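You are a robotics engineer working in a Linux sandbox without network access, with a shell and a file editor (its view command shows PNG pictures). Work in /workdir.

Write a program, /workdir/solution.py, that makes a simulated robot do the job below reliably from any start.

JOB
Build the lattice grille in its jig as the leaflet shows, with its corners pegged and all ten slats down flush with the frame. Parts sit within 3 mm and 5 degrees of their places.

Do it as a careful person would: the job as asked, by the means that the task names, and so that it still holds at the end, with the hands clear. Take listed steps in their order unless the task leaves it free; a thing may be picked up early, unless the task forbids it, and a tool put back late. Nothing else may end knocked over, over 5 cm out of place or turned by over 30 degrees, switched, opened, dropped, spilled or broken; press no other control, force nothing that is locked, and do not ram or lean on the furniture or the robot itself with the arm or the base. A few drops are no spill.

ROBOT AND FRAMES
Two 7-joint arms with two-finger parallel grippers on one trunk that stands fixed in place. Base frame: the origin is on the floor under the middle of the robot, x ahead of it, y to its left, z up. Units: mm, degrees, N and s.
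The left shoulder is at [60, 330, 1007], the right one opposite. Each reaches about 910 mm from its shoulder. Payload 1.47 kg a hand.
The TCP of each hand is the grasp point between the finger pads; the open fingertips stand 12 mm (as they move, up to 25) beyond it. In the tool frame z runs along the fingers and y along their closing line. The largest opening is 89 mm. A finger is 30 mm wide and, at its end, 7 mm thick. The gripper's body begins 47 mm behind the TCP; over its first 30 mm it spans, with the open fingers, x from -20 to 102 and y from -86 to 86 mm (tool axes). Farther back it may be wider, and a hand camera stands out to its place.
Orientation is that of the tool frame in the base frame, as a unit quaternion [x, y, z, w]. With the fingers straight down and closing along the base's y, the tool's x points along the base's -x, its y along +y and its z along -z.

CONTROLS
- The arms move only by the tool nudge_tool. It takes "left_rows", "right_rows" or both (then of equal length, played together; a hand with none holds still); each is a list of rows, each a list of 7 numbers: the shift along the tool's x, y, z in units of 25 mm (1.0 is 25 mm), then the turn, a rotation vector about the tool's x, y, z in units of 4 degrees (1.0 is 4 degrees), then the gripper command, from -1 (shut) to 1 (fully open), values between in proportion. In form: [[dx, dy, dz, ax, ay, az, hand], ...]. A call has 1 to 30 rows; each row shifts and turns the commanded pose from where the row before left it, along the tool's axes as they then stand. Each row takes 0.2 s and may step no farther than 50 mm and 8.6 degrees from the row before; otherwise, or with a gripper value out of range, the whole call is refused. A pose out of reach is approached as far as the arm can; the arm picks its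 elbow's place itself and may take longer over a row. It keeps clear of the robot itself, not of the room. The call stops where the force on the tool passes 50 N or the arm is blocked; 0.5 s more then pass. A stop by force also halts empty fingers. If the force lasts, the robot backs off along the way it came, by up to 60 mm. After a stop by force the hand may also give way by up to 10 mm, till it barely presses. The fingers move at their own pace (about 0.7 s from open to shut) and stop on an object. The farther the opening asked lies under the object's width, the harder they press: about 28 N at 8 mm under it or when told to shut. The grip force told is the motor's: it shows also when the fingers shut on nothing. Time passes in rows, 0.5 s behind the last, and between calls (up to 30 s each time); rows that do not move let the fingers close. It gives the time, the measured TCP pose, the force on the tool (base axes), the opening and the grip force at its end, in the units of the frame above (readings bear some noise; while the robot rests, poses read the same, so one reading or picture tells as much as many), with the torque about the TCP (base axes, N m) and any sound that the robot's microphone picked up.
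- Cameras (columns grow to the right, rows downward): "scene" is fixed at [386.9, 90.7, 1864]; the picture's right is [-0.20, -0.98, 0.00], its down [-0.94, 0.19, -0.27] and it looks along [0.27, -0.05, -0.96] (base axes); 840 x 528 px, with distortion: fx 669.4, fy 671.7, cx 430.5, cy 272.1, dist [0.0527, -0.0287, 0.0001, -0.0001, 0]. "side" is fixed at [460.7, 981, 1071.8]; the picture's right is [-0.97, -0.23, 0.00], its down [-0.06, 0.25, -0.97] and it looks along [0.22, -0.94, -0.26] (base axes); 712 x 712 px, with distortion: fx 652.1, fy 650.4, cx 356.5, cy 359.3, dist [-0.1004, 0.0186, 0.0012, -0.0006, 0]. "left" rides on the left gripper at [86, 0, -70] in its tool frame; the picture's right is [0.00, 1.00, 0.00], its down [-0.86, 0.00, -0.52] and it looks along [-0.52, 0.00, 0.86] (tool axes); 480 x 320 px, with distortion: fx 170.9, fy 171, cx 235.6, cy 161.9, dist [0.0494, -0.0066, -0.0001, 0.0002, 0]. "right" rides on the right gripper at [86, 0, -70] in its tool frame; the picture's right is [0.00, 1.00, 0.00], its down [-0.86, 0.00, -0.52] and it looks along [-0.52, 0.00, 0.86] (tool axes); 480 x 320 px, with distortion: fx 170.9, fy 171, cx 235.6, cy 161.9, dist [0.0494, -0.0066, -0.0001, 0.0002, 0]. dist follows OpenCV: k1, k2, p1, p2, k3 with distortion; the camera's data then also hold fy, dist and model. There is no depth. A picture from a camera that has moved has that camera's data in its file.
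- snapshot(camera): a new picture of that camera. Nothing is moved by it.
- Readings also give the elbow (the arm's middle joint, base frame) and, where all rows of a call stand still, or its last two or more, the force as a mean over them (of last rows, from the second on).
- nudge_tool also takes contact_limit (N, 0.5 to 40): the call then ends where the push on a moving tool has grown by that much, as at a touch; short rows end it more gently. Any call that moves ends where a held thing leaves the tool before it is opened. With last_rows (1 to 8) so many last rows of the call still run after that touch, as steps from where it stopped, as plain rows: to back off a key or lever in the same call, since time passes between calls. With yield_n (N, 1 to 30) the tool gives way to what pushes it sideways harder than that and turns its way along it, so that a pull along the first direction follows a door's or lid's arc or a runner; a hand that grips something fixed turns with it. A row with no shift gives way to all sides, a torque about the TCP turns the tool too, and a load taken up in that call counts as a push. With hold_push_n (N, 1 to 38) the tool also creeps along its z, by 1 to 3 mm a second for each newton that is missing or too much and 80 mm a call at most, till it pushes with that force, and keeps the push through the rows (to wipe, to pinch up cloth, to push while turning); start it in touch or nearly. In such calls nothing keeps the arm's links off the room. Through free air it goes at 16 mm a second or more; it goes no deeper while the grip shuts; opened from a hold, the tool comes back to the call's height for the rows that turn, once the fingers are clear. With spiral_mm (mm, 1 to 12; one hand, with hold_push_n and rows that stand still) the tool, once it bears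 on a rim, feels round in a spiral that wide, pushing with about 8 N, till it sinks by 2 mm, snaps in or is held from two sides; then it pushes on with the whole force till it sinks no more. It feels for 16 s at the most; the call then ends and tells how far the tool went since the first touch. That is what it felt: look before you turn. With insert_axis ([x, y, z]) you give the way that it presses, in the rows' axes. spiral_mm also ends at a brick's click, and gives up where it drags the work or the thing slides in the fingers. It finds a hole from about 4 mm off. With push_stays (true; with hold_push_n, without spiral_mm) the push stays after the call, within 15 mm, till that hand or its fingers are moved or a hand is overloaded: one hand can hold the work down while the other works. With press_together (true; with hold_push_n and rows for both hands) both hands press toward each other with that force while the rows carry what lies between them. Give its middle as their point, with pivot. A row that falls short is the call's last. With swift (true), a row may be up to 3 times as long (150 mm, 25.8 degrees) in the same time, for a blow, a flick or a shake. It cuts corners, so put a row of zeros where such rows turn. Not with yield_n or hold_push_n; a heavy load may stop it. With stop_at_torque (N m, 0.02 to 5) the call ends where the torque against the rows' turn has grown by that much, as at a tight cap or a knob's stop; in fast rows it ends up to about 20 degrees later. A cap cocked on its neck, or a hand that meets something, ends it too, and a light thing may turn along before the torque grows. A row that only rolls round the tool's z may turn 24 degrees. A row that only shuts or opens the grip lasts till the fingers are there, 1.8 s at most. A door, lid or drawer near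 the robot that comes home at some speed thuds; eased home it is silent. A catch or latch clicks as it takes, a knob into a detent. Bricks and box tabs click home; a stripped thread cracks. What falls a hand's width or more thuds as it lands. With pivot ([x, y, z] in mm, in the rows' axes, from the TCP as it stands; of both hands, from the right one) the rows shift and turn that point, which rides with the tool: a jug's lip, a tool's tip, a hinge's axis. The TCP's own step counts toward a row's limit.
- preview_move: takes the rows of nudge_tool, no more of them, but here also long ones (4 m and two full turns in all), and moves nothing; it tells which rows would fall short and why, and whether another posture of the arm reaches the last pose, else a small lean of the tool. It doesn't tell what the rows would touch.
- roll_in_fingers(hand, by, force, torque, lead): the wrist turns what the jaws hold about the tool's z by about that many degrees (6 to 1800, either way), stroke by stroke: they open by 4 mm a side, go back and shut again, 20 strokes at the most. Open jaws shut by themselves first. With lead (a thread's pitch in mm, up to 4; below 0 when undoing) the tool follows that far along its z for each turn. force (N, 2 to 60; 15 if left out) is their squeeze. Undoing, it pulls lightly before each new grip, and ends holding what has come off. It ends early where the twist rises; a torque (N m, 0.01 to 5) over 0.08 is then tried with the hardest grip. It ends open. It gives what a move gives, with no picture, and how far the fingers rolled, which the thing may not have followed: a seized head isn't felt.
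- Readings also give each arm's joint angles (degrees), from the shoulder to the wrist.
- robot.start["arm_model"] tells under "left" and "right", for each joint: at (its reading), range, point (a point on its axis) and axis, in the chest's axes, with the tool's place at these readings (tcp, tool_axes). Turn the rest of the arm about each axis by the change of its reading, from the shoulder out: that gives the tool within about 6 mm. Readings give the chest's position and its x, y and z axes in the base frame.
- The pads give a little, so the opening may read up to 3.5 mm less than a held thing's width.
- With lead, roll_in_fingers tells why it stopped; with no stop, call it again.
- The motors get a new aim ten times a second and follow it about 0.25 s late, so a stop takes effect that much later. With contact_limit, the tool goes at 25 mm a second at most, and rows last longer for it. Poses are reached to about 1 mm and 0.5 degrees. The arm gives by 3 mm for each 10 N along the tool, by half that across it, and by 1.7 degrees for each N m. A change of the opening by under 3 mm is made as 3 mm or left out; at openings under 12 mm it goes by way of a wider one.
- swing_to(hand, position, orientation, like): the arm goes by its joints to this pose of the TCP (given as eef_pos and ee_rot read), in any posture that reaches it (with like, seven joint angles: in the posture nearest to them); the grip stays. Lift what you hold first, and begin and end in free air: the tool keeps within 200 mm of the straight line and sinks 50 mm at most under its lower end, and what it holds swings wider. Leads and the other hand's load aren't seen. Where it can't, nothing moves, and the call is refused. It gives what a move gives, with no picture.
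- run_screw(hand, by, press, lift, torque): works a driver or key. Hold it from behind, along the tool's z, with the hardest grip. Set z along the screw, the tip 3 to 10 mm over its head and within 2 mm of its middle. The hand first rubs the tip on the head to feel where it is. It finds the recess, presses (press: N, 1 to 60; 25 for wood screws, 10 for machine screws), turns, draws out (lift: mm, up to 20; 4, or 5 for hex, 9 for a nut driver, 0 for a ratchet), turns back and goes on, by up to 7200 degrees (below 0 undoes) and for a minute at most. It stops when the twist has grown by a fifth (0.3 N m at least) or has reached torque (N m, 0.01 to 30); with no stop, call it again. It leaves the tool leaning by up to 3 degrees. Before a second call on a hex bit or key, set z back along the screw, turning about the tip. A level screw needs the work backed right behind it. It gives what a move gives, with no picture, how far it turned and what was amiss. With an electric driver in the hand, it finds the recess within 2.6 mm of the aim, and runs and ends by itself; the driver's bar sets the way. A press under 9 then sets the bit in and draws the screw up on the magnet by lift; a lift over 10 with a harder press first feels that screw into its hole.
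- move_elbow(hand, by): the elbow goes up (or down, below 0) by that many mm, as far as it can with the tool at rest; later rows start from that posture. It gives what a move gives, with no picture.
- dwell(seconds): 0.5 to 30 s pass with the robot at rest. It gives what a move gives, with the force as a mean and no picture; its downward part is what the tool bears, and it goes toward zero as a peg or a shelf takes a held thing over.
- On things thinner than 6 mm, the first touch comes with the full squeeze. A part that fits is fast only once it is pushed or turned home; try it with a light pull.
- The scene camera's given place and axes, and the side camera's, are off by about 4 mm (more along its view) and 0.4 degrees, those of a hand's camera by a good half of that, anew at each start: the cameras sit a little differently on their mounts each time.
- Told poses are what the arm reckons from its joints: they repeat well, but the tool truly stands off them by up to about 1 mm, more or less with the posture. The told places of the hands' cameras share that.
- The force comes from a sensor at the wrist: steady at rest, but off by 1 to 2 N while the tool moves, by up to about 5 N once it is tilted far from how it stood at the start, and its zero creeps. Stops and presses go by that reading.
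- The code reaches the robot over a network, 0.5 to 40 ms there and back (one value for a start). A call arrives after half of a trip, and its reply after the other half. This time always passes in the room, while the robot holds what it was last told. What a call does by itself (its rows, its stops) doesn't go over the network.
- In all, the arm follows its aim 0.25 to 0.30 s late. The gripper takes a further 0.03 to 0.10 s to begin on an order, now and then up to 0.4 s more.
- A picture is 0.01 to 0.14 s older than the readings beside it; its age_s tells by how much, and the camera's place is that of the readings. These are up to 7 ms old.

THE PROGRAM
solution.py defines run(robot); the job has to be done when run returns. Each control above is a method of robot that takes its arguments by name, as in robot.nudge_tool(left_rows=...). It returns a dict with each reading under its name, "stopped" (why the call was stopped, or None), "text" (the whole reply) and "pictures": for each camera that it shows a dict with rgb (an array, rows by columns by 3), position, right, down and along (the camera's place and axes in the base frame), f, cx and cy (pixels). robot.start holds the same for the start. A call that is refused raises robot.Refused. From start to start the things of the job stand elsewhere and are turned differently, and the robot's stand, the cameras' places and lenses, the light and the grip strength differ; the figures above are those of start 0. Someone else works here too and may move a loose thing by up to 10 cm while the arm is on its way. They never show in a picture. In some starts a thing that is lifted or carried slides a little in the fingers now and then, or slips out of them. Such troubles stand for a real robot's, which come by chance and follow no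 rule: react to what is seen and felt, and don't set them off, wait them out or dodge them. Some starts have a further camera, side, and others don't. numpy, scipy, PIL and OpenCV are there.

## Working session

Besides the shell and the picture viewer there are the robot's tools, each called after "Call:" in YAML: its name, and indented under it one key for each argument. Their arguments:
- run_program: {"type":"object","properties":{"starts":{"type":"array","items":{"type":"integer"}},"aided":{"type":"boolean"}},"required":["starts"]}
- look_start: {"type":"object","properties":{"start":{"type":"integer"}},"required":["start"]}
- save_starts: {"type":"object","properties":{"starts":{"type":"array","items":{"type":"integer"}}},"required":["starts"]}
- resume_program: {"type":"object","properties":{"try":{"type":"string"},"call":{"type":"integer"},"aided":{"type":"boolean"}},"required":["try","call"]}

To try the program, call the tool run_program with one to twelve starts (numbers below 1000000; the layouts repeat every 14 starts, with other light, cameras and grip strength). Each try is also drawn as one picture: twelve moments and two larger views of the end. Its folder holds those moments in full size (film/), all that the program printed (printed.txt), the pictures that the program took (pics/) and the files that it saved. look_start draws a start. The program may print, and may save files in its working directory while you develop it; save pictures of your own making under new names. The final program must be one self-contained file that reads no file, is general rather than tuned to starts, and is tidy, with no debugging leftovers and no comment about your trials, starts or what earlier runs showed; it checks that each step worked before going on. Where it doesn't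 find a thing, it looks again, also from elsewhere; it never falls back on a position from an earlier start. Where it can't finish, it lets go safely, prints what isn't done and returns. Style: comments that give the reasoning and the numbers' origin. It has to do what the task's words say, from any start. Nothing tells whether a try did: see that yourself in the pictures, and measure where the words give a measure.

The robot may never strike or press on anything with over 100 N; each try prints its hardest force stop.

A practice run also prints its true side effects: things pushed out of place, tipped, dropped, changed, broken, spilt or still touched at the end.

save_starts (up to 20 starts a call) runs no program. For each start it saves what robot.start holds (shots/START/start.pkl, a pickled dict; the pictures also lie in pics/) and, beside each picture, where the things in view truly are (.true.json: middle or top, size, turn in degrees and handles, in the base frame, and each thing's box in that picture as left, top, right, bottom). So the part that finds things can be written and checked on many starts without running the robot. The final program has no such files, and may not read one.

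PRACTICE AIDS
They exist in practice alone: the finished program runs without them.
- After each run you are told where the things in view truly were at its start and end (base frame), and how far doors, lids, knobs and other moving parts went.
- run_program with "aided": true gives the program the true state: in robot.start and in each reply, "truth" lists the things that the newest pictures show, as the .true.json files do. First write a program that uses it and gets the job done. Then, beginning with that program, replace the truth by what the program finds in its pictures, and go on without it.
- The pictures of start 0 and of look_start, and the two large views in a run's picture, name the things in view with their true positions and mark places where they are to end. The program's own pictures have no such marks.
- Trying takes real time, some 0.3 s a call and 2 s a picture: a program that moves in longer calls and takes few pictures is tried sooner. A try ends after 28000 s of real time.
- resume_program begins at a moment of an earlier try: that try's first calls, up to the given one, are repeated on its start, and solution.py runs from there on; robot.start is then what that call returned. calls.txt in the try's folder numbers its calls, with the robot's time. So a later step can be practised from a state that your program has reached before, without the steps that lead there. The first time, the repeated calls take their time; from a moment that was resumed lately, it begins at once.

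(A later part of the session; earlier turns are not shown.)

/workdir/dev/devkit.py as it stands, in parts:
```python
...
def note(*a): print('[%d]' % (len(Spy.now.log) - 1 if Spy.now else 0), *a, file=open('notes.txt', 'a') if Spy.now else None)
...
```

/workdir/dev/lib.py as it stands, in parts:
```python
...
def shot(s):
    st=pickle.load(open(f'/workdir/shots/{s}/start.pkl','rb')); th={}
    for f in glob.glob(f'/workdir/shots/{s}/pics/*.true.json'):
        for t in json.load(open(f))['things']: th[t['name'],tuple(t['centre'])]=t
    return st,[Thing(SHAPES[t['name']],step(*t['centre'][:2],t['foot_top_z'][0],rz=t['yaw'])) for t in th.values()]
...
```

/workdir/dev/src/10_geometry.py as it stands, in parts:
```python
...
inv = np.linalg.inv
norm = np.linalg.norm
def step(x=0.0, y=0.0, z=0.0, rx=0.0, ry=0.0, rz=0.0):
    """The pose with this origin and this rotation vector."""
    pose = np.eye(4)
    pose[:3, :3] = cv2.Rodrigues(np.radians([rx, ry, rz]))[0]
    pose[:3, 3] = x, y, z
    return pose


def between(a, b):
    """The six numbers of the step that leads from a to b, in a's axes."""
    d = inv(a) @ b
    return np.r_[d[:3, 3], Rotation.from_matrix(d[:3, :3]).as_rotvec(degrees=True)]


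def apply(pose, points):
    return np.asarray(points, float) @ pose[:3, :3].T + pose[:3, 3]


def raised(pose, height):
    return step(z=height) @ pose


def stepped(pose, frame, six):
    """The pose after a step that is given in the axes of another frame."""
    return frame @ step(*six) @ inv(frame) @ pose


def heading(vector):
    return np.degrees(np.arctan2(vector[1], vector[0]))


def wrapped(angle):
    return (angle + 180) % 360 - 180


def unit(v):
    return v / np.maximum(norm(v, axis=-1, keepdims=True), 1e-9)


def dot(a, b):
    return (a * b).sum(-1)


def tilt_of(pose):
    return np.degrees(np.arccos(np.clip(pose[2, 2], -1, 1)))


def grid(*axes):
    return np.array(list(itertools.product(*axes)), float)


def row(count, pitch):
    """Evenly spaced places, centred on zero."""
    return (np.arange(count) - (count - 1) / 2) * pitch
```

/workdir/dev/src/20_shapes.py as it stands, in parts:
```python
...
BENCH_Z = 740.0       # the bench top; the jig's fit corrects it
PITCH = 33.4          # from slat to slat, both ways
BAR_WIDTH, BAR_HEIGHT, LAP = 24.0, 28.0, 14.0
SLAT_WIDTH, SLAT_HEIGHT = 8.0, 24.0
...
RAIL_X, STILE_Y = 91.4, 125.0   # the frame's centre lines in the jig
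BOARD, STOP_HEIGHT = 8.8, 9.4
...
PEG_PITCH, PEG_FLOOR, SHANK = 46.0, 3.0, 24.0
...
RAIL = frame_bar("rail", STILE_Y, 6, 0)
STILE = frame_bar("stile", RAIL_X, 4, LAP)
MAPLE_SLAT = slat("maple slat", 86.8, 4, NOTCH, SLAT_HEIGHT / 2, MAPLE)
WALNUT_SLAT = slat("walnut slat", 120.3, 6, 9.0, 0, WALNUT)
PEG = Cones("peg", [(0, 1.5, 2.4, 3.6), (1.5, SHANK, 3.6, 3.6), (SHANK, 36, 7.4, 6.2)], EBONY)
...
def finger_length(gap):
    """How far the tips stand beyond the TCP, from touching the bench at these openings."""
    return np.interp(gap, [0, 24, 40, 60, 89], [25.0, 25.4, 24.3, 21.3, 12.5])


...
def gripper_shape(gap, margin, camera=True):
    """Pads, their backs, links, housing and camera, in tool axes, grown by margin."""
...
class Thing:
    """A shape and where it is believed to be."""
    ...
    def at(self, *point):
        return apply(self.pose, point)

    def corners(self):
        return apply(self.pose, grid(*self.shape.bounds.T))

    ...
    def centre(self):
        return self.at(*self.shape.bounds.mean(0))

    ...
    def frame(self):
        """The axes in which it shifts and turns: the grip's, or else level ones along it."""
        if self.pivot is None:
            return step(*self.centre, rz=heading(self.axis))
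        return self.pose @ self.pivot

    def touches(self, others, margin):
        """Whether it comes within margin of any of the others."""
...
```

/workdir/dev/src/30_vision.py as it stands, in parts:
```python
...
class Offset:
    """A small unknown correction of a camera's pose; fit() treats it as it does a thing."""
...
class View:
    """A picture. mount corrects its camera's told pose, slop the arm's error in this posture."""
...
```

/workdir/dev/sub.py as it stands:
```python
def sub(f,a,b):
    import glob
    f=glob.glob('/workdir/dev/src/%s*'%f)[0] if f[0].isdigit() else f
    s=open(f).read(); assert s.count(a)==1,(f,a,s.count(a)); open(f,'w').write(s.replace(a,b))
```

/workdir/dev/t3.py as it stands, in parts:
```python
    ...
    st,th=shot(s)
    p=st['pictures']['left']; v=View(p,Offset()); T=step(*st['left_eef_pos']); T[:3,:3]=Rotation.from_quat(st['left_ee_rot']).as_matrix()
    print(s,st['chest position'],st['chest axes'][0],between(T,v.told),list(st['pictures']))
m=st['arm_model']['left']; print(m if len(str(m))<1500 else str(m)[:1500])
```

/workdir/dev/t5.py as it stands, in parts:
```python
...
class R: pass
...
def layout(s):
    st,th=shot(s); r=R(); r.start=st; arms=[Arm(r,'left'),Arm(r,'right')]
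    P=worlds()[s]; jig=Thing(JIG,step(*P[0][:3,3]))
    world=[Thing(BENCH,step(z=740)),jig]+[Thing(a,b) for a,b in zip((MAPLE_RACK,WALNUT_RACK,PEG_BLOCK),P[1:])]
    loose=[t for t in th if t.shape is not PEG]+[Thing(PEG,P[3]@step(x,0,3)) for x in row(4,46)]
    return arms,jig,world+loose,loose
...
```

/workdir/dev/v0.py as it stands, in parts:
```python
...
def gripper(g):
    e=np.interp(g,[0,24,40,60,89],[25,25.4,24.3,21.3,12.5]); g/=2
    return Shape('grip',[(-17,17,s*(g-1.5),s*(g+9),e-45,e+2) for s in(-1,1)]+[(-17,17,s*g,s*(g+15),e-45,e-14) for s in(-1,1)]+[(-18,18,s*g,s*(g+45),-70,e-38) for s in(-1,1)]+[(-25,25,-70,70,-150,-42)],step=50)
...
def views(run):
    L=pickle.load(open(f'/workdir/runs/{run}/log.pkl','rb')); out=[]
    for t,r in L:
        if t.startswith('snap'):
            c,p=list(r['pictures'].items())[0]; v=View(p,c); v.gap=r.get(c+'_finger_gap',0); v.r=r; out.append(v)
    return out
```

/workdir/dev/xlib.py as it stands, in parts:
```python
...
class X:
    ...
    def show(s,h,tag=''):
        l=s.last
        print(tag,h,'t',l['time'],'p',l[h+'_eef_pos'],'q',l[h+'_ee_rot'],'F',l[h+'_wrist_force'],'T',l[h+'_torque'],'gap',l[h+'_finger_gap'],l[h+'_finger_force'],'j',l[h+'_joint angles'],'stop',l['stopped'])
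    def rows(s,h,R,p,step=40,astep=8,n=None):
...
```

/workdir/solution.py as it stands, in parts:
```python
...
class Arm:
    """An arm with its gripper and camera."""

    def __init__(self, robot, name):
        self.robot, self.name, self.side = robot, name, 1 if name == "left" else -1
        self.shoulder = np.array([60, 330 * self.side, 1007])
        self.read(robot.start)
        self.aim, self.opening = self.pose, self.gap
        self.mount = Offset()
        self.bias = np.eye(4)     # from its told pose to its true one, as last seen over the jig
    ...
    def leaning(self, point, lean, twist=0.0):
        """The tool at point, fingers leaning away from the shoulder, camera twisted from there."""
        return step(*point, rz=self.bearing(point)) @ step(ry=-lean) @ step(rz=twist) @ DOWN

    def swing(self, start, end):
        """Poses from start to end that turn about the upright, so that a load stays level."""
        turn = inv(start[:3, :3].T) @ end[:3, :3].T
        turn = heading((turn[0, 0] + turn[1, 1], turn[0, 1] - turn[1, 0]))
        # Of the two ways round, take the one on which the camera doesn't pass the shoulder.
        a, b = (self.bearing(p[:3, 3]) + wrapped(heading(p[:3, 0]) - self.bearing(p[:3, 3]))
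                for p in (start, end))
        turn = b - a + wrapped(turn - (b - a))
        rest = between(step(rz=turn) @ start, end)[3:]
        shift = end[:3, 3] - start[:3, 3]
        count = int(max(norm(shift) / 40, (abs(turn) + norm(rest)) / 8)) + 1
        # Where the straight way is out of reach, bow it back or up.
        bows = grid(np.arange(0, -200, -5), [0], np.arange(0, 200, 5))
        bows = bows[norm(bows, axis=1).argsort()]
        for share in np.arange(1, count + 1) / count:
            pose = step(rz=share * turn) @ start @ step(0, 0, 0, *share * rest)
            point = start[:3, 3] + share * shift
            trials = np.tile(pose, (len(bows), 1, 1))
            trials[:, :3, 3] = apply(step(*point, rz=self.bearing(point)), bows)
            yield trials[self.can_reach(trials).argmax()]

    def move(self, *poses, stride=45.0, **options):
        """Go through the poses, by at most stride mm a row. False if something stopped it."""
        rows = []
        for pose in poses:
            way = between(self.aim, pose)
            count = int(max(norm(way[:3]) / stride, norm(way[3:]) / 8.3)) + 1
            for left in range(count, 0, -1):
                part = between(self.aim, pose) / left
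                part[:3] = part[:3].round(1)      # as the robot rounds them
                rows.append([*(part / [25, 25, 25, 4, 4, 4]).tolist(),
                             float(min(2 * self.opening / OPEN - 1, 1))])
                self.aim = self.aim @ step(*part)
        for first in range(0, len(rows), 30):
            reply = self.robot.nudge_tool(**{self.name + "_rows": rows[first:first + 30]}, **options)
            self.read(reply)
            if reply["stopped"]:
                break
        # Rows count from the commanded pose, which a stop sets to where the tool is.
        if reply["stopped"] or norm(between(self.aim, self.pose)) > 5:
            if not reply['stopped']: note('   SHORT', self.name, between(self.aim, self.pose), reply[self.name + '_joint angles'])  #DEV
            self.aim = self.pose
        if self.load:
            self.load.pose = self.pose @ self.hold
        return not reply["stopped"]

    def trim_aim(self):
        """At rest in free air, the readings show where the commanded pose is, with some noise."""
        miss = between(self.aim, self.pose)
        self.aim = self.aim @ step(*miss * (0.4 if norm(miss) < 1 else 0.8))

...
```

```bash
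cd /workdir/dev; cat > src/50_arm.py <<'E'


# ---------------------------------------------------------------------------
# An arm
# ---------------------------------------------------------------------------

# Link lengths, from robot.start["arm_model"].
UPPER_ARM, FOREARM, FOREARM_KINK, WRIST_OFFSET, HAND = 297.7, 351.2, 12.75, 76.0, 247.0
MOST_STRETCH = UPPER_ARM + FOREARM - 4
LEAST_BEND = 14.0     # degrees; a straighter wrist flips over
MOST_TWIST = 150.0    # degrees; the last joint ends at 175
OPEN = 89.0
TRAVEL_Z = BENCH_Z + 75      # the peg heads in the frame are the highest things, at 49
DOWN = step(rx=180)          # fingers down, camera toward +x
CAMERA = step(86, 0, -70, ry=-31) @ step(rz=90)     # in the tool; good enough to aim it
# The hand's outermost points, and balls (centre, radius) around wrist, camera and gripper.
HULL = np.vstack([grid((-16, 16), (-26, 26), [26]), grid((-37, 102), (-56, 56), [-47])])
BALLS = np.array([(0, 0, -240, 65), (0, 0, -150, 60), (80, 0, -75, 45), (0, 0, -70, 70),
                  (0, 0, 0, 35)])


class Trouble(Exception):
    """A step didn't work. Its part, if it has one, may no longer be where it was."""

    def __init__(self, text, part=None):
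        super().__init__(f"the {part.shape.name} {text}" if part else text)
        self.part = part


class Arm:
    """An arm with its gripper and camera."""

    def __init__(self, robot, name):
        self.robot, self.name, self.side = robot, name, 1 if name == "left" else -1
        self.shoulder = np.array([60, 330 * self.side, 1007])
        self.read(robot.start)
        self.aim, self.opening = self.pose, self.gap
        self.mount = Offset()
        self.bias = np.eye(4)     # from its told pose to its true one, as last seen over the jig
        # What it holds, how it took hold, and where the tool is in that thing's frame.
        self.load, self.grasp, self.hold = None, None, None

    def read(self, reply):
        self.pose = step(*reply[self.name + "_eef_pos"])
        self.pose[:3, :3] = Rotation.from_quat(reply[self.name + "_ee_rot"]).as_matrix()
        self.gap = reply[self.name + "_finger_gap"]
        self.force = np.array(reply[self.name + "_wrist_force"])  #DEV

    def reserve(self, poses):
        """About how many degrees these tool poses leave to the nearest limit of a joint."""
        x, y, z, tcp = np.moveaxis(poses[..., :3, :], -1, 0)
        out = tcp - HAND * z - self.shoulder
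        along = dot(out, z)
        across = np.hypot(dot(out, x), dot(out, y)) - WRIST_OFFSET
        stretch = np.hypot(along, across)
        cosine = (stretch ** 2 + FOREARM ** 2 - UPPER_ARM ** 2) / (2 * FOREARM * stretch)
        bend = np.degrees(np.arctan2(across, along) - np.arccos(np.clip(cosine, -1, 1)))
        twist = np.degrees(np.arctan2(dot(out, y), dot(out, x)))
        return np.min([(MOST_STRETCH - stretch) / 2, bend - FOREARM_KINK - LEAST_BEND,
                       MOST_TWIST - abs(twist)], axis=0)

    def can_reach(self, poses):
        return self.reserve(poses) > 0

    def can_work(self, poses):
        """Whether it reaches these poses and can lift a part out of its seat from them."""
        return self.can_reach(poses) & self.can_reach(raised(poses, 30))

    def clearance(self, poses, other, other_poses, balls=BALLS):
        """The room between this arm and the other: forearms, and these balls of the hands."""
        def centres(arm, tools):
            hand = apply(tools, balls[:, :3])
            wrist = hand[..., :1, :]
            return np.concatenate([hand, wrist + (arm.shoulder - wrist) * [[0.15], [0.35]]], -2)

        radii = np.r_[balls[:, 3], 70, 70]
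        apart = centres(self, poses)[..., None, :] - centres(other, other_poses)[..., None, :, :]
        return (norm(apart, axis=-1) - radii - radii[:, None]).min((-1, -2))

    def bearing(self, point):
        return heading(point - self.shoulder)

    def leaning(self, point, lean, twist=0.0, sideways=0.0):
        """The tool at point, fingers leaning away from the shoulder, camera twisted from there."""
        return (step(*point, rz=self.bearing(point)) @ step(rx=sideways) @ step(ry=-lean)
                @ step(rz=twist) @ DOWN)

    def vantage(self, thing, worth, other=None, other_poses=()):
        """The tool pose that shows the whole thing best and is clear of the other arm, or None.

        worth rates the directions from the thing to the camera; nearness counts as well.
        """
        spots = grid(row(17, 30), row(17, 30), [30, 60, 90]) + [*thing.centre[:2], TRAVEL_Z]
        ends = thing.centre + np.outer(row(2, thing.shape.size.max() + 20), thing.axis)
        poses = np.array([self.leaning(thing.centre, *angles)
                          for angles in grid((0, 15, 30, 45), row(13, 22), row(3, 25))])
        poses = np.repeat(poses[:, None], len(spots), 1)
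        poses[..., :3, 3] = spots
        poses = poses[self.reserve(poses) > 5]
        cameras = poses @ CAMERA
        x, y, depth = np.moveaxis((ends - cameras[:, None, :3, 3]) @ cameras[:, :3, :3], -1, 0)
        # The picture spans 1.4 by 0.9 depths each way; shut fingers fill its lower middle.
        good = ((abs(x) < 1.2 * depth) & (y > -0.75 * depth) & (y < 0.4 * abs(x))).all(1)
        hull = apply(poses, HULL)
        good &= (hull[..., 2].min(1) > TRAVEL_Z) & (hull[..., 0].max(1) < 880)    # the leaflet
        for pose in other_poses:
            good[good] = self.clearance(poses[good], other, pose) > 35
        score = worth(unit(cameras[good, :3, 3] - thing.centre)) / depth[good].max(1)
        return poses[good][score.argmax()] if good.any() else None

    def swing(self, start, end):
        """Poses from start to end that turn about the upright, so that a load stays level."""
        turn = start[:3, :3] @ end[:3, :3].T
        turn = heading((turn[0, 0] + turn[1, 1], turn[0, 1] - turn[1, 0]))
        # Of the two ways round, take the one on which the camera doesn't pass the shoulder.
        a, b = (self.bearing(p[:3, 3]) + wrapped(heading(p[:3, 0]) - self.bearing(p[:3, 3]))
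                for p in (start, end))
        turn = b - a + wrapped(turn - (b - a))
        rest = between(step(rz=turn) @ start, end)[3:]
        shift = end[:3, 3] - start[:3, 3]
        count = int(max(norm(shift) / 40, (abs(turn) + norm(rest)) / 8)) + 1
        # Where the straight way is out of reach, bow it back or up.
        bows = grid(np.arange(0, -200, -5), [0], np.arange(0, 200, 5))
        bows = bows[norm(bows, axis=1).argsort()]
        for share in np.arange(1, count + 1) / count:
            pose = step(rz=share * turn) @ start @ step(0, 0, 0, *share * rest)
            point = start[:3, 3] + share * shift
            trials = np.tile(pose, (len(bows), 1, 1))
            trials[:, :3, 3] = apply(step(*point, rz=self.bearing(point)), bows)
            yield trials[self.can_reach(trials).argmax()]

    def move(self, *poses, stride=45.0, **options):
        """Go through the poses, by at most stride mm a row. False if something stopped it."""
        rows = []
        for pose in poses:
            way = between(self.aim, pose)
            count = int(max(norm(way[:3]) / stride, norm(way[3:]) / 8.3)) + 1
            for left in range(count, 0, -1):
                part = between(self.aim, pose) / left
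                part[:3] = part[:3].round(1)      # as the robot rounds them
                rows.append([*(part / [25, 25, 25, 4, 4, 4]).tolist(),
                             float(min(2 * self.opening / OPEN - 1, 1))])
                self.aim = self.aim @ step(*part)
        for first in range(0, len(rows), 30):
            options[self.name + "_rows"] = rows[first:first + 30]
            reply = self.robot.nudge_tool(**options)
            self.read(reply)
            if reply["stopped"]:
                break
        # Rows count from the commanded pose, which a stop or a push sets to where the tool is.
        there = not reply["stopped"] and norm(between(self.aim, self.pose)) < 5
        if not reply['stopped'] and not there: note('   SHORT', self.name, between(self.aim, self.pose), reply[self.name + '_joint angles'])  #DEV
        if not there or "hold_push_n" in options:
            self.aim = self.pose
        if self.load:
            self.load.pose = self.pose @ inv(self.hold)
            if abs(self.gap - self.grasp.width) > 4:      # the pads give by up to 3.5
                raise Trouble("has slipped from its grip", self.load)
        return there

    def trim_aim(self):
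        """At rest in free air, the readings show where the commanded pose is, with some noise."""
        miss = between(self.aim, self.pose)
        self.aim = self.aim @ step(*miss * (0.4 if norm(miss) < 1 else 0.8))

    def high(self, pose):
        """The pose, raised until hand and load pass over everything on the bench."""
        points = HULL
        if self.load:
            points = np.vstack([points, Thing(self.load.shape, inv(self.hold)).corners()])
        return raised(pose, max(0, TRAVEL_Z - apply(pose, points)[:, 2].min()))

    def travel(self, pose):
        """Up, and across to over the pose. False if it didn't get there."""
        up, end = self.high(self.aim), self.high(pose)
        return (norm(between(self.aim, end)) < 1
                or self.move(*self.swing(self.aim, up), *self.swing(up, end)))

    def park(self):
        """Beside the robot and short of the bench, where it hides nothing."""
        self.travel(self.leaning(np.array([420, 560 * self.side, 1000]), 0))

    def stand_by(self):
        """Out of the other arm's way over the jig."""
        self.travel(self.leaning(np.array([560, 430 * self.side, 930]), 0, -60 * self.side))

    def grip(self, opening):
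        self.opening = opening
        self.move(self.aim)

    def take(self, part, grasp):
        self.grip(0)
        note('  gap', self.gap, self.force)  #DEV
        if abs(self.gap - grasp.width) > 3.5:
            self.grip(grasp.opening)
            raise Trouble("is not between the fingers as it should be", part)
        self.load, self.grasp, self.hold, part.pivot = part, grasp, grasp.hold, grasp.pivot

    def let_go(self):
        """Open, and draw the fingers off the part."""
        away = 30 * self.load.frame[:3, 2]
        self.load.pivot, self.load = None, None
        self.grip(self.grasp.opening)
        self.move(step(*away) @ self.aim, stride=10)
E
cat > src/60_plan.py <<'E'


# ---------------------------------------------------------------------------
# Where each part goes and how to hold it on the way
# ---------------------------------------------------------------------------

# slack: how much wider than the part the fingers open; bite: how far they
# reach under its top; rim: the height over its seat at which it threads in;
# tilt: the most it may lean sideways there and still drop home.
Handling = collections.namedtuple("Handling", "slack bite rim tilt")
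HANDLING = {RAIL: Handling(14, 18, STOP_HEIGHT, 18),
            STILE: Handling(14, 18, LAP, 18),
            PEG: Handling(13, 10.5, SHANK, 0),
            MAPLE_SLAT: Handling(11, 13, SLAT_HEIGHT, 9),
            WALNUT_SLAT: Handling(11, 12, SLAT_HEIGHT, 9)}
BARS = RAIL, STILE

# The leaflet's steps 2 to 6, as poses in the jig. The far rail comes first
# because it changes grip on the board, which then is still empty.
FLUSH = BOARD + BAR_HEIGHT
SEATS = ([(RAIL, step(s * RAIL_X, 0, BOARD, rz=90 * s)) for s in (1, -1)]
         + [(STILE, step(0, s * STILE_Y, BOARD, rz=90 + 90 * s)) for s in (1, -1)]
         + [(PEG, step(a * RAIL_X, b * STILE_Y, FLUSH - SHANK)) for a, b in grid((1, -1), (-1, 1))]
         + [(MAPLE_SLAT, step(0, y, FLUSH - SLAT_HEIGHT)) for y in row(6, -PITCH)]
         + [(WALNUT_SLAT, step(x, 0, FLUSH - SLAT_HEIGHT, rz=90)) for x in row(4, PITCH)])
# Places on the jig's board that both arms reach, for a bar to change grip or hand.
STOPOVERS = [step(x, y, BOARD, rz=turn) for x, y, turn in grid([-36], (-12, 12), (-90, 90))]
# Costs rank the ways to do a thing: a degree of tilt in the seat costs 2.
STOPOVER_COST, OTHER_SEAT_COST, HANDOVER_COST = 6, 50, 80


def grasp_pose(width, turn, pitch, roll):
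    """The tool with its lowest point level with a face, and its hold over the face's origin.

    Pitch leans it in the pads' plane, roll across that.
    """
    pose, tip = step(rz=turn) @ step(rx=roll) @ step(ry=-pitch) @ DOWN, finger_length(0)
    # The pads' corners are rounded by 4 mm; a pitched pad holds near its lower one.
    lowest = apply(pose, grid(row(2, 23), row(2, width), [tip - 4]))[:, 2].min() - 4
    x, y, _ = apply(pose, (-9 * np.clip(pitch / 25, -1, 1), 0, tip - 7))
    # Rolled, it goes deeper, so that the higher pad gets a hold too.
    return step(-x, -y, -lowest - abs(roll) / 6) @ pose


@functools.cache
def grasps(shape):
    """A table of the ways to take a part, by any of its sides, all in the part's frame.

    The far half of the bench is beyond an upright hand, so the hand has to
    lean. Pitch does no harm. Roll tips the part into line with the pads, which
    a slat in its rack isn't free to do: pose is the tool before that, hold after.
    """
    (length, *section), handling, table = shape.size, HANDLING[shape], []
    for side in range(2 if shape is PEG else 4):
        if shape is not PEG:
            width, height = np.roll(section, side)
            face = step(z=section[1] / 2, rx=90 * side) @ step(z=height / 2)
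            rolls = row(13 if shape in BARS else 5 if side % 2 else 1, 3)
            angles = grid((0, 180), range(0, 46, 5), rolls)
            offsets = row(7 if side and shape is WALNUT_SLAT else 5, PITCH)    # between notches
        elif side:
            # By the shank, leaning over the head if at all, which stays free for the other hand.
            width, face, offsets = SHANK_WIDTH, step(ry=90) @ step(z=SHANK_WIDTH / 2), [0]
            angles = np.vstack([grid([0], range(-5, 31, 5), [0]), grid([180], range(-20, 6, 5), [0])])
        else:
            width, face, offsets = length, step(z=section[1]), [0]
            angles = grid(range(0, 360, 30), range(0, 41, 5), [0])
        for turn, pitch, roll in angles:
            pose, hold = grasp_pose(width, turn, pitch, roll), grasp_pose(width, turn, pitch, 0)
            for offset, bite in grid(offsets, (1, 0.75, 0.52)):
                # The right way up it is best held in the middle; else that is left to the other hand.
                aside = (abs(offset) - (55 if side and shape is not PEG else 0)) / length
                cost = abs(roll) / 2 + abs(pitch - 10) / 10 + (9 * aside) ** 2 + 30 * (1 - bite)
                if shape is PEG and side:
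                    offset = -2 - min(abs(pitch), 25) / 4
                grip, depth = face @ step(offset), handling.bite * bite
                table.append((grip @ step(z=-depth) @ pose, grip @ step(z=-depth) @ hold,
                              grip @ step(z=-depth / 2, rz=turn), width, width + handling.slack,
                              depth, min(side, 4 - side), cost))
    return np.rec.array(table, [(name, float, (4, 4)) for name in ("pose", "hold", "pivot")]
                        + [(name, float) for name in ("width", "opening", "depth", "quarters", "cost")])


@functools.cache
def tilts(shape):
    """Sideways leans, least first, with which a part still starts in its seat: (angle, step)."""
    most = HANDLING[shape].tilt
    pivot = step(z=shape.size[1] / 12)    # so that the overhanging flank takes up any error
    return [(abs(angle), pivot @ step(rx=angle) @ inv(pivot))
            for angle in sorted(range(-most, most + 1), key=abs)]


def prospects(arm, shape, holds, quarters, places):
    """For each hold, the cost of getting on from it, and the number of the best place.

    places lists (pose, cost). The number is -1 where the other hand has to take
    over; each handover can right a part by a quarter turn.
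    """
    holds, which = np.unique(holds.round(6), axis=0, return_inverse=True)
    costs = np.full((len(places), len(holds)), np.inf)
    for number, (place, cost) in enumerate(places):
        for angle, tilt in reversed(tilts(shape)):
            costs[number, arm.can_work(place @ tilt @ holds)] = cost + 2 * angle
    costs = costs[:, which.ravel()]
    direct = (quarters == 0) & np.isfinite(costs.min(0))
    return (np.where(direct, costs.min(0), HANDOVER_COST * np.maximum(quarters, 1)),
            np.where(direct, costs.argmin(0), -1))


Pick = collections.namedtuple("Pick", "cost part arm grasp")


def best_pick(arms, part, places, others, failed=()):
    """The best way to pick the part up for one of the places, or None.

    It keeps away from the points in failed, where picks have gone wrong.
    """
    table, options = grasps(part.shape), []
    table = table[(part.pose @ table.pivot)[:, 2, 2] > 0.64]     # sides within 50 degrees of up
    for arm in arms:
        some = table[arm.can_work(part.pose @ table.pose)]
        if len(some):
            costs = some.cost + prospects(arm, part.shape, some.hold, some.quarters, places)[0]
            pivots = part.pose @ some.pivot
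            costs += 30 * (1 - pivots[:, 2, 2])
            costs += sum(15 * (norm(pivots[:, :3, 3] - point, axis=1) < 15) for point in failed)
            options += [Pick(costs[i], part, arm, some[i]) for i in costs.argsort()[:300]]
    near = [other for other in others if part.touches([other], 90)]
    for option in sorted(options, key=lambda option: option.cost):
        hand = Thing(gripper_shape(option.grasp.opening, 0), part.pose @ option.grasp.pose)
        if not hand.touches(near, -0.3):
            return option
    return None


def best_meeting(giver, taker, places, spot):
    """How to hand a load over, near spot: the giver's pose and the taker's grasp, or None."""
    shape = giver.load.shape
    table = grasps(shape)
    table = table[(table.pose == table.hold).all((1, 2)) & (table.depth == HANDLING[shape].bite)
                  & (table.pivot[:, :3, 2] @ giver.grasp.pivot[:3, 2] > -0.5)]
    costs = table.cost + prospects(taker, shape, table.hold, table.quarters, places)[0]
    gives = np.array([giver.leaning(spot, lean, twist, sideways) for lean, twist, sideways
                      in grid(row(9, 15), row(21, 15), row(9, 15))])
    gives[:, :3, 3] += spot - apply(gives @ inv(giver.hold), shape.bounds).mean(1)
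    gives = np.concatenate([step(x, 0, z) @ gives for x, z in grid((0, -60), (0, 40))])
    parts = gives @ inv(giver.hold)
    lowest = apply(parts, grid(*shape.bounds.T))[..., 2].min(1)
    held = Thing(gripper_shape(giver.grasp.opening, 0), giver.hold)
    for grasp in table[costs.argsort()]:
        hands = [Thing(gripper_shape(grasp.opening, 0), stepped(grasp.pose, grasp.pivot, (0, 0, z)))
                 for z in (0, 25, 50)]
        if held.touches(hands, 5):
            continue
        takes, nears = parts @ grasp.pose, parts @ hands[-1].pose
        # In degrees or mm, the least room that anything has: joints, arms, bench and
        # the way in, which has to come from the taker's own side.
        room = np.min([giver.reserve(gives), taker.reserve(takes), taker.reserve(nears),
                       giver.clearance(gives, taker, takes, BALLS[:2]) - 20, lowest - TRAVEL_Z + 10,
                       *(apply(tools, HULL)[..., 2].min(1) - TRAVEL_Z + 10 for tools in (gives, takes)),
                       *(tilt_of(tools) - 110 for tools in (gives, takes)),
                       100 * taker.side * (parts @ grasp.pivot)[:, 1, 2] + 20], axis=0)
        if room.max() > 8:
            return gives[room.argmax()], grasp
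    return None
E
python - <<'E'
from sub import sub
sub('10','''    return np.asarray(points, float) @ pose[:3, :3].T + pose[:3, 3]''','''    """The points as the pose, or each of a stack of poses, places them."""
    shift = pose[:3, 3] if pose.ndim == 2 else pose[..., None, :3, 3]
    return np.asarray(points) @ pose[..., :3, :3].swapaxes(-1, -2) + shift''')
sub('10','pose[2, 2], -1','pose[..., 2, 2], -1')
sub('20','PEG_PITCH, PEG_FLOOR, SHANK = 46.0, 3.0, 24.0','PEG_PITCH, PEG_FLOOR, SHANK, SHANK_WIDTH = 46.0, 3.0, 24.0, 7.2')
E
cat > t7.py <<'E'
from t5 import *
def desc(g):
    M=(inv(g.pivot)@g.pose@inv(DOWN))[:3,:3]; roll,mp,_=Rotation.from_matrix(M).as_euler('XYZ',degrees=True)
    return 'q%d s%.0f t%.0f p%.0f r%.0f d%.0f'%(g.quarters,g.pivot[0,3]/33.4,g.pivot[0,0],-mp,roll,g.depth)
if __name__=='__main__':
  for s in (0,3,7,11):
    st,th=shot(s); r=R(); r.start=st; a=Arm(r,'left'); print(between(CAMERA,inv(a.pose)@View(st['pictures']['left'],Offset()).told), st['pictures']['left']['f'])
  arms,jig,world,loose=layout(0)
  for k in (0,2,4,8,14,17):
    shape,seat=SEATS[k]; t0=time.process_time(); T=grasps(shape); print(shape.name,len(T),'%.1fs'%(time.process_time()-t0))
    places=[(jig.pose@seat@step(rz=t),0) for t in shape.turns]
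    if shape is PEG: places+=[(jig.pose@SEATS[7][1]@step(rz=t),50) for t in shape.turns]
    rng=np.random.default_rng(k); S=T[(T.cost<20)&(T.pose==T.hold).all((1,2))]
    for i in rng.choice(len(S),7):
        g=S[i]; giver,taker=arms[::rng.choice([1,-1])]; giver.load,giver.grasp,giver.hold=Thing(shape,np.eye(4)),g,g.hold; t0=time.process_time()
        m=best_meeting(giver,taker,places,jig.at(-90,0,110))
        if m: tk=m[0]@inv(g.hold)@m[1].pose
        print('  ',giver.name[0],desc(g),'->',m and (desc(m[1]),m[0][:3,3].round(),int(180-tilt_of(m[0])),int(180-tilt_of(tk)),int(giver.reserve(m[0])),int(taker.reserve(tk)),prospects(taker,shape,m[1].hold[None],m[1].quarters,places)[0]),'%.1fs'%(time.process_time()-t0))
E
python t7.py
```

```text
[ 0.3   0.43  0.26 -0.11  0.04 -0.  ] 170.9
[-0.1   0.6   0.36 -0.09 -0.03  0.05] 170.9
[-0.27  0.45  0.03 -0.07  0.06 -0.05] 170.9
[-0.5   0.09  0.05 -0.18  0.04 -0.05] 170.9
rail 15600 0.6s
   l q1 s-2 t1 p40 r-0 d9 -> ('q0 s0 t1 p10 r0 d18', array([642.,  89., 925.]), 59, 24, 14, 15, array([80.])) 0.3s
   l q2 s0 t-1 p5 r-0 d14 -> ('q1 s-2 t1 p10 r0 d18', array([598.,  38., 863.]), 59, 32, 35, 17, array([80.])) 0.1s
   r q2 s0 t1 p5 r-0 d9 -> ('q1 s-2 t1 p10 r0 d18', array([652.,  -2., 910.]), 46, 42, 37, 20, array([80.])) 0.1s
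   r q1 s1 t1 p10 r0 d18 -> ('q0 s-1 t-1 p10 r0 d18', array([624.,  23., 893.]), 44, 51, 15, 14, array([80.])) 0.1s
   r q1 s0 t1 p25 r0 d9 -> ('q0 s2 t-1 p30 r0 d18', array([609.,   4., 901.]), 59, 58, 20, 27, array([28.])) 0.1s
   r q0 s-1 t1 p15 r-0 d14 -> ('q1 s2 t1 p10 r0 d18', array([625.,  -6., 919.]), 46, 40, 35, 30, array([80.])) 0.1s
   r q0 s-1 t1 p30 r0 d18 -> ('q0 s2 t-1 p45 r-0 d18', array([594., -13., 875.]), 30, 50, 40, 29, array([30.])) 0.1s
stile 15600 0.6s
   l q1 s-1 t1 p35 r-0 d18 -> ('q0 s1 t-1 p30 r0 d18', array([645.,  57., 909.]), 59, 52, 12, 28, array([0.])) 0.1s
   l q1 s-2 t1 p10 r0 d9 -> ('q0 s0 t-1 p35 r0 d18', array([634.,  73., 886.]), 46, 49, 19, 25, array([0.])) 0.1s
   r q0 s-1 t1 p45 r-0 d18 -> ('q0 s2 t-1 p30 r0 d18', array([645., -15., 921.]), 33, 42, 36, 37, array([32.])) 0.1s
   r q1 s-2 t1 p25 r0 d14 -> ('q0 s0 t-1 p10 r0 d18', array([619., -29., 936.]), 44, 53, 21, 23, array([0.])) 0.1s
   r q1 s-2 t-1 p20 r0 d14 -> ('q0 s2 t-1 p30 r0 d18', array([553., -44., 877.]), 46, 35, 9, 8, array([32.])) 0.3s
   r q1 s0 t1 p25 r0 d18 -> ('q0 s2 t-1 p10 r0 d18', array([580.,   9., 908.]), 46, 57, 24, 49, array([0.])) 0.1s
   l q1 s-2 t-1 p35 r0 d18 -> ('q0 s0 t-1 p45 r-0 d18', array([620.,  75., 872.]), 14, 54, 20, 38, array([0.])) 0.1s
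peg 366 0.0s
   l q0 s0 t-0 p35 r-0 d8 -> ('q1 s-0 t0 p10 r0 d10', array([567.,  32., 921.]), 33, 50, 12, 41, array([80.])) 0.4s
   l q1 s-0 t0 p30 r0 d10 -> ('q0 s0 t1 p25 r-0 d10', array([583.,  42., 887.]), 46, 40, 25, 40, array([0.])) 0.1s
   r q0 s0 t1 p40 r-0 d8 -> ('q1 s-0 t0 p10 r0 d10', array([666.,   2., 917.]), 61, 56, 25, 17, array([80.])) 0.2s
   l q0 s0 t-1 p40 r0 d8 -> ('q1 s-0 t0 p10 r0 d10', array([644.,  40., 882.]), 0, 39, 27, 25, array([80.])) 0.1s
   l q1 s0 t0 p25 r-0 d5 -> ('q0 s0 t1 p25 r-0 d10', array([583.,  47., 889.]), 46, 45, 26, 37, array([0.])) 0.1s
   r q1 s-0 t-0 p-5 r-0 d10 -> ('q0 s0 t-1 p10 r0 d10', array([644.,  -4., 896.]), 33, 42, 33, 36, array([50.])) 0.1s
   r q1 s-0 t-0 p-10 r0 d8 -> ('q0 s0 t-1 p5 r-0 d10', array([644.,  -6., 897.]), 33, 42, 33, 36, array([50.])) 0.1s
maple slat 3600 0.1s
   r q2 s1 t-1 p40 r0 d10 -> ('q1 s-2 t1 p10 r0 d13', array([599., -18., 877.]), 46, 60, 20, 48, array([80.])) 0.3s
   r q1 s2 t1 p40 r-0 d13 -> ('q0 s-1 t1 p15 r-0 d13', array([706.,  29., 871.]), 52, 29, 17, 27, array([0.])) 0.1s
   r q1 s2 t1 p5 r-0 d13 -> ('q0 s0 t-1 p10 r0 d13', array([652.,  31., 904.]), 61, 29, 30, 10, array([0.])) 0.1s
   l q1 s-2 t-1 p45 r-0 d13 -> ('q0 s2 t1 p10 r0 d13', array([528.,   9., 915.]), 61, 57, 10, 29, array([80.])) 0.3s
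   l q0 s-1 t-1 p30 r0 d7 -> ('q1 s2 t-1 p10 r-0 d13', array([569.,  62., 882.]), 61, 26, 10, 14, array([80.])) 0.1s
   r q1 s-1 t1 p40 r-0 d13 -> ('q0 s1 t1 p10 r0 d13', array([633.,  -8., 920.]), 46, 37, 37, 35, array([0.])) 0.1s
   l q2 s2 t-1 p10 r0 d13 -> ('q1 s-2 t1 p10 r0 d13', array([555.,  64., 937.]), 46, 57, 26, 18, array([80.])) 0.1s
walnut slat 4920 0.2s
   r q0 s2 t-1 p30 r0 d9 -> ('q0 s-1 t1 p45 r-0 d12', array([599., -46., 884.]), 30, 50, 41, 27, array([0.])) 0.1s
   l q1 s0 t1 p35 r-0 d12 -> ('q0 s2 t-1 p10 r0 d12', array([595.,  31., 902.]), 46, 49, 28, 19, array([0.])) 0.1s
   r q2 s0 t-1 p20 r0 d9 -> ('q1 s-2 t-1 p10 r0 d12', array([659.,  -1., 907.]), 46, 40, 34, 30, array([80.])) 0.1s
   l q1 s-2 t-1 p15 r-0 d6 -> ('q0 s0 t1 p10 r0 d12', array([654.,  17., 869.]), 45, 59, 11, 14, array([0.])) 0.1s
   r q0 s2 t1 p45 r-0 d9 -> ('q1 s-2 t-1 p10 r-0 d12', array([524.,  47., 899.]), 46, 54, 13, 27, array([80.])) 0.2s
   l q2 s-2 t-1 p40 r0 d12 -> ('q1 s2 t1 p10 r0 d12', array([712.,  10., 889.]), 52, 44, 16, 21, array([80.])) 0.1s
   r q1 s-1 t-1 p10 r-0 d9 -> ('q0 s1 t1 p10 r0 d12', array([559.,  13., 919.]), 45, 56, 11, 38, array([0.])) 0.1s
walnut slat 4920 0.0s
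   l q1 s-3 t1 p5 r-0 d9 -> ('q0 s1 t-1 p40 r0 d12', array([537., 108., 870.]), 46, 58, 43, 11, array([12.])) 0.1s
   l q1 s0 t1 p40 r-0 d9 -> ('q0 s2 t-1 p45 r-0 d12', array([602.,  29., 903.]), 59, 60, 32, 10, array([8.])) 0.1s
   l q0 s-2 t-1 p10 r0 d9 -> ('q0 s1 t-1 p45 r-0 d12', array([639.,  85., 923.]), 14, 48, 32, 18, array([12.])) 0.1s
   l q0 s-2 t-1 p40 r0 d9 -> ('q1 s2 t1 p10 r0 d12', array([523.,  -8., 864.]), 46, 53, 10, 18, array([80.])) 0.1s
   l q2 s0 t1 p-0 r-0 d12 -> ('q1 s-2 t-1 p10 r0 d12', array([595.,  39., 902.]), 59, 31, 36, 12, array([80.])) 0.1s
   r q2 s0 t1 p35 r-0 d9 -> ('q1 s2 t-1 p10 r0 d12', array([577.,   6., 876.]), 46, 59, 22, 50, array([80.])) 0.1s
   l q1 s0 t1 p10 r0 d9 -> ('q0 s2 t-1 p45 r-0 d12', array([597.,  33., 862.]), 59, 46, 35, 13, array([8.])) 0.1s
```

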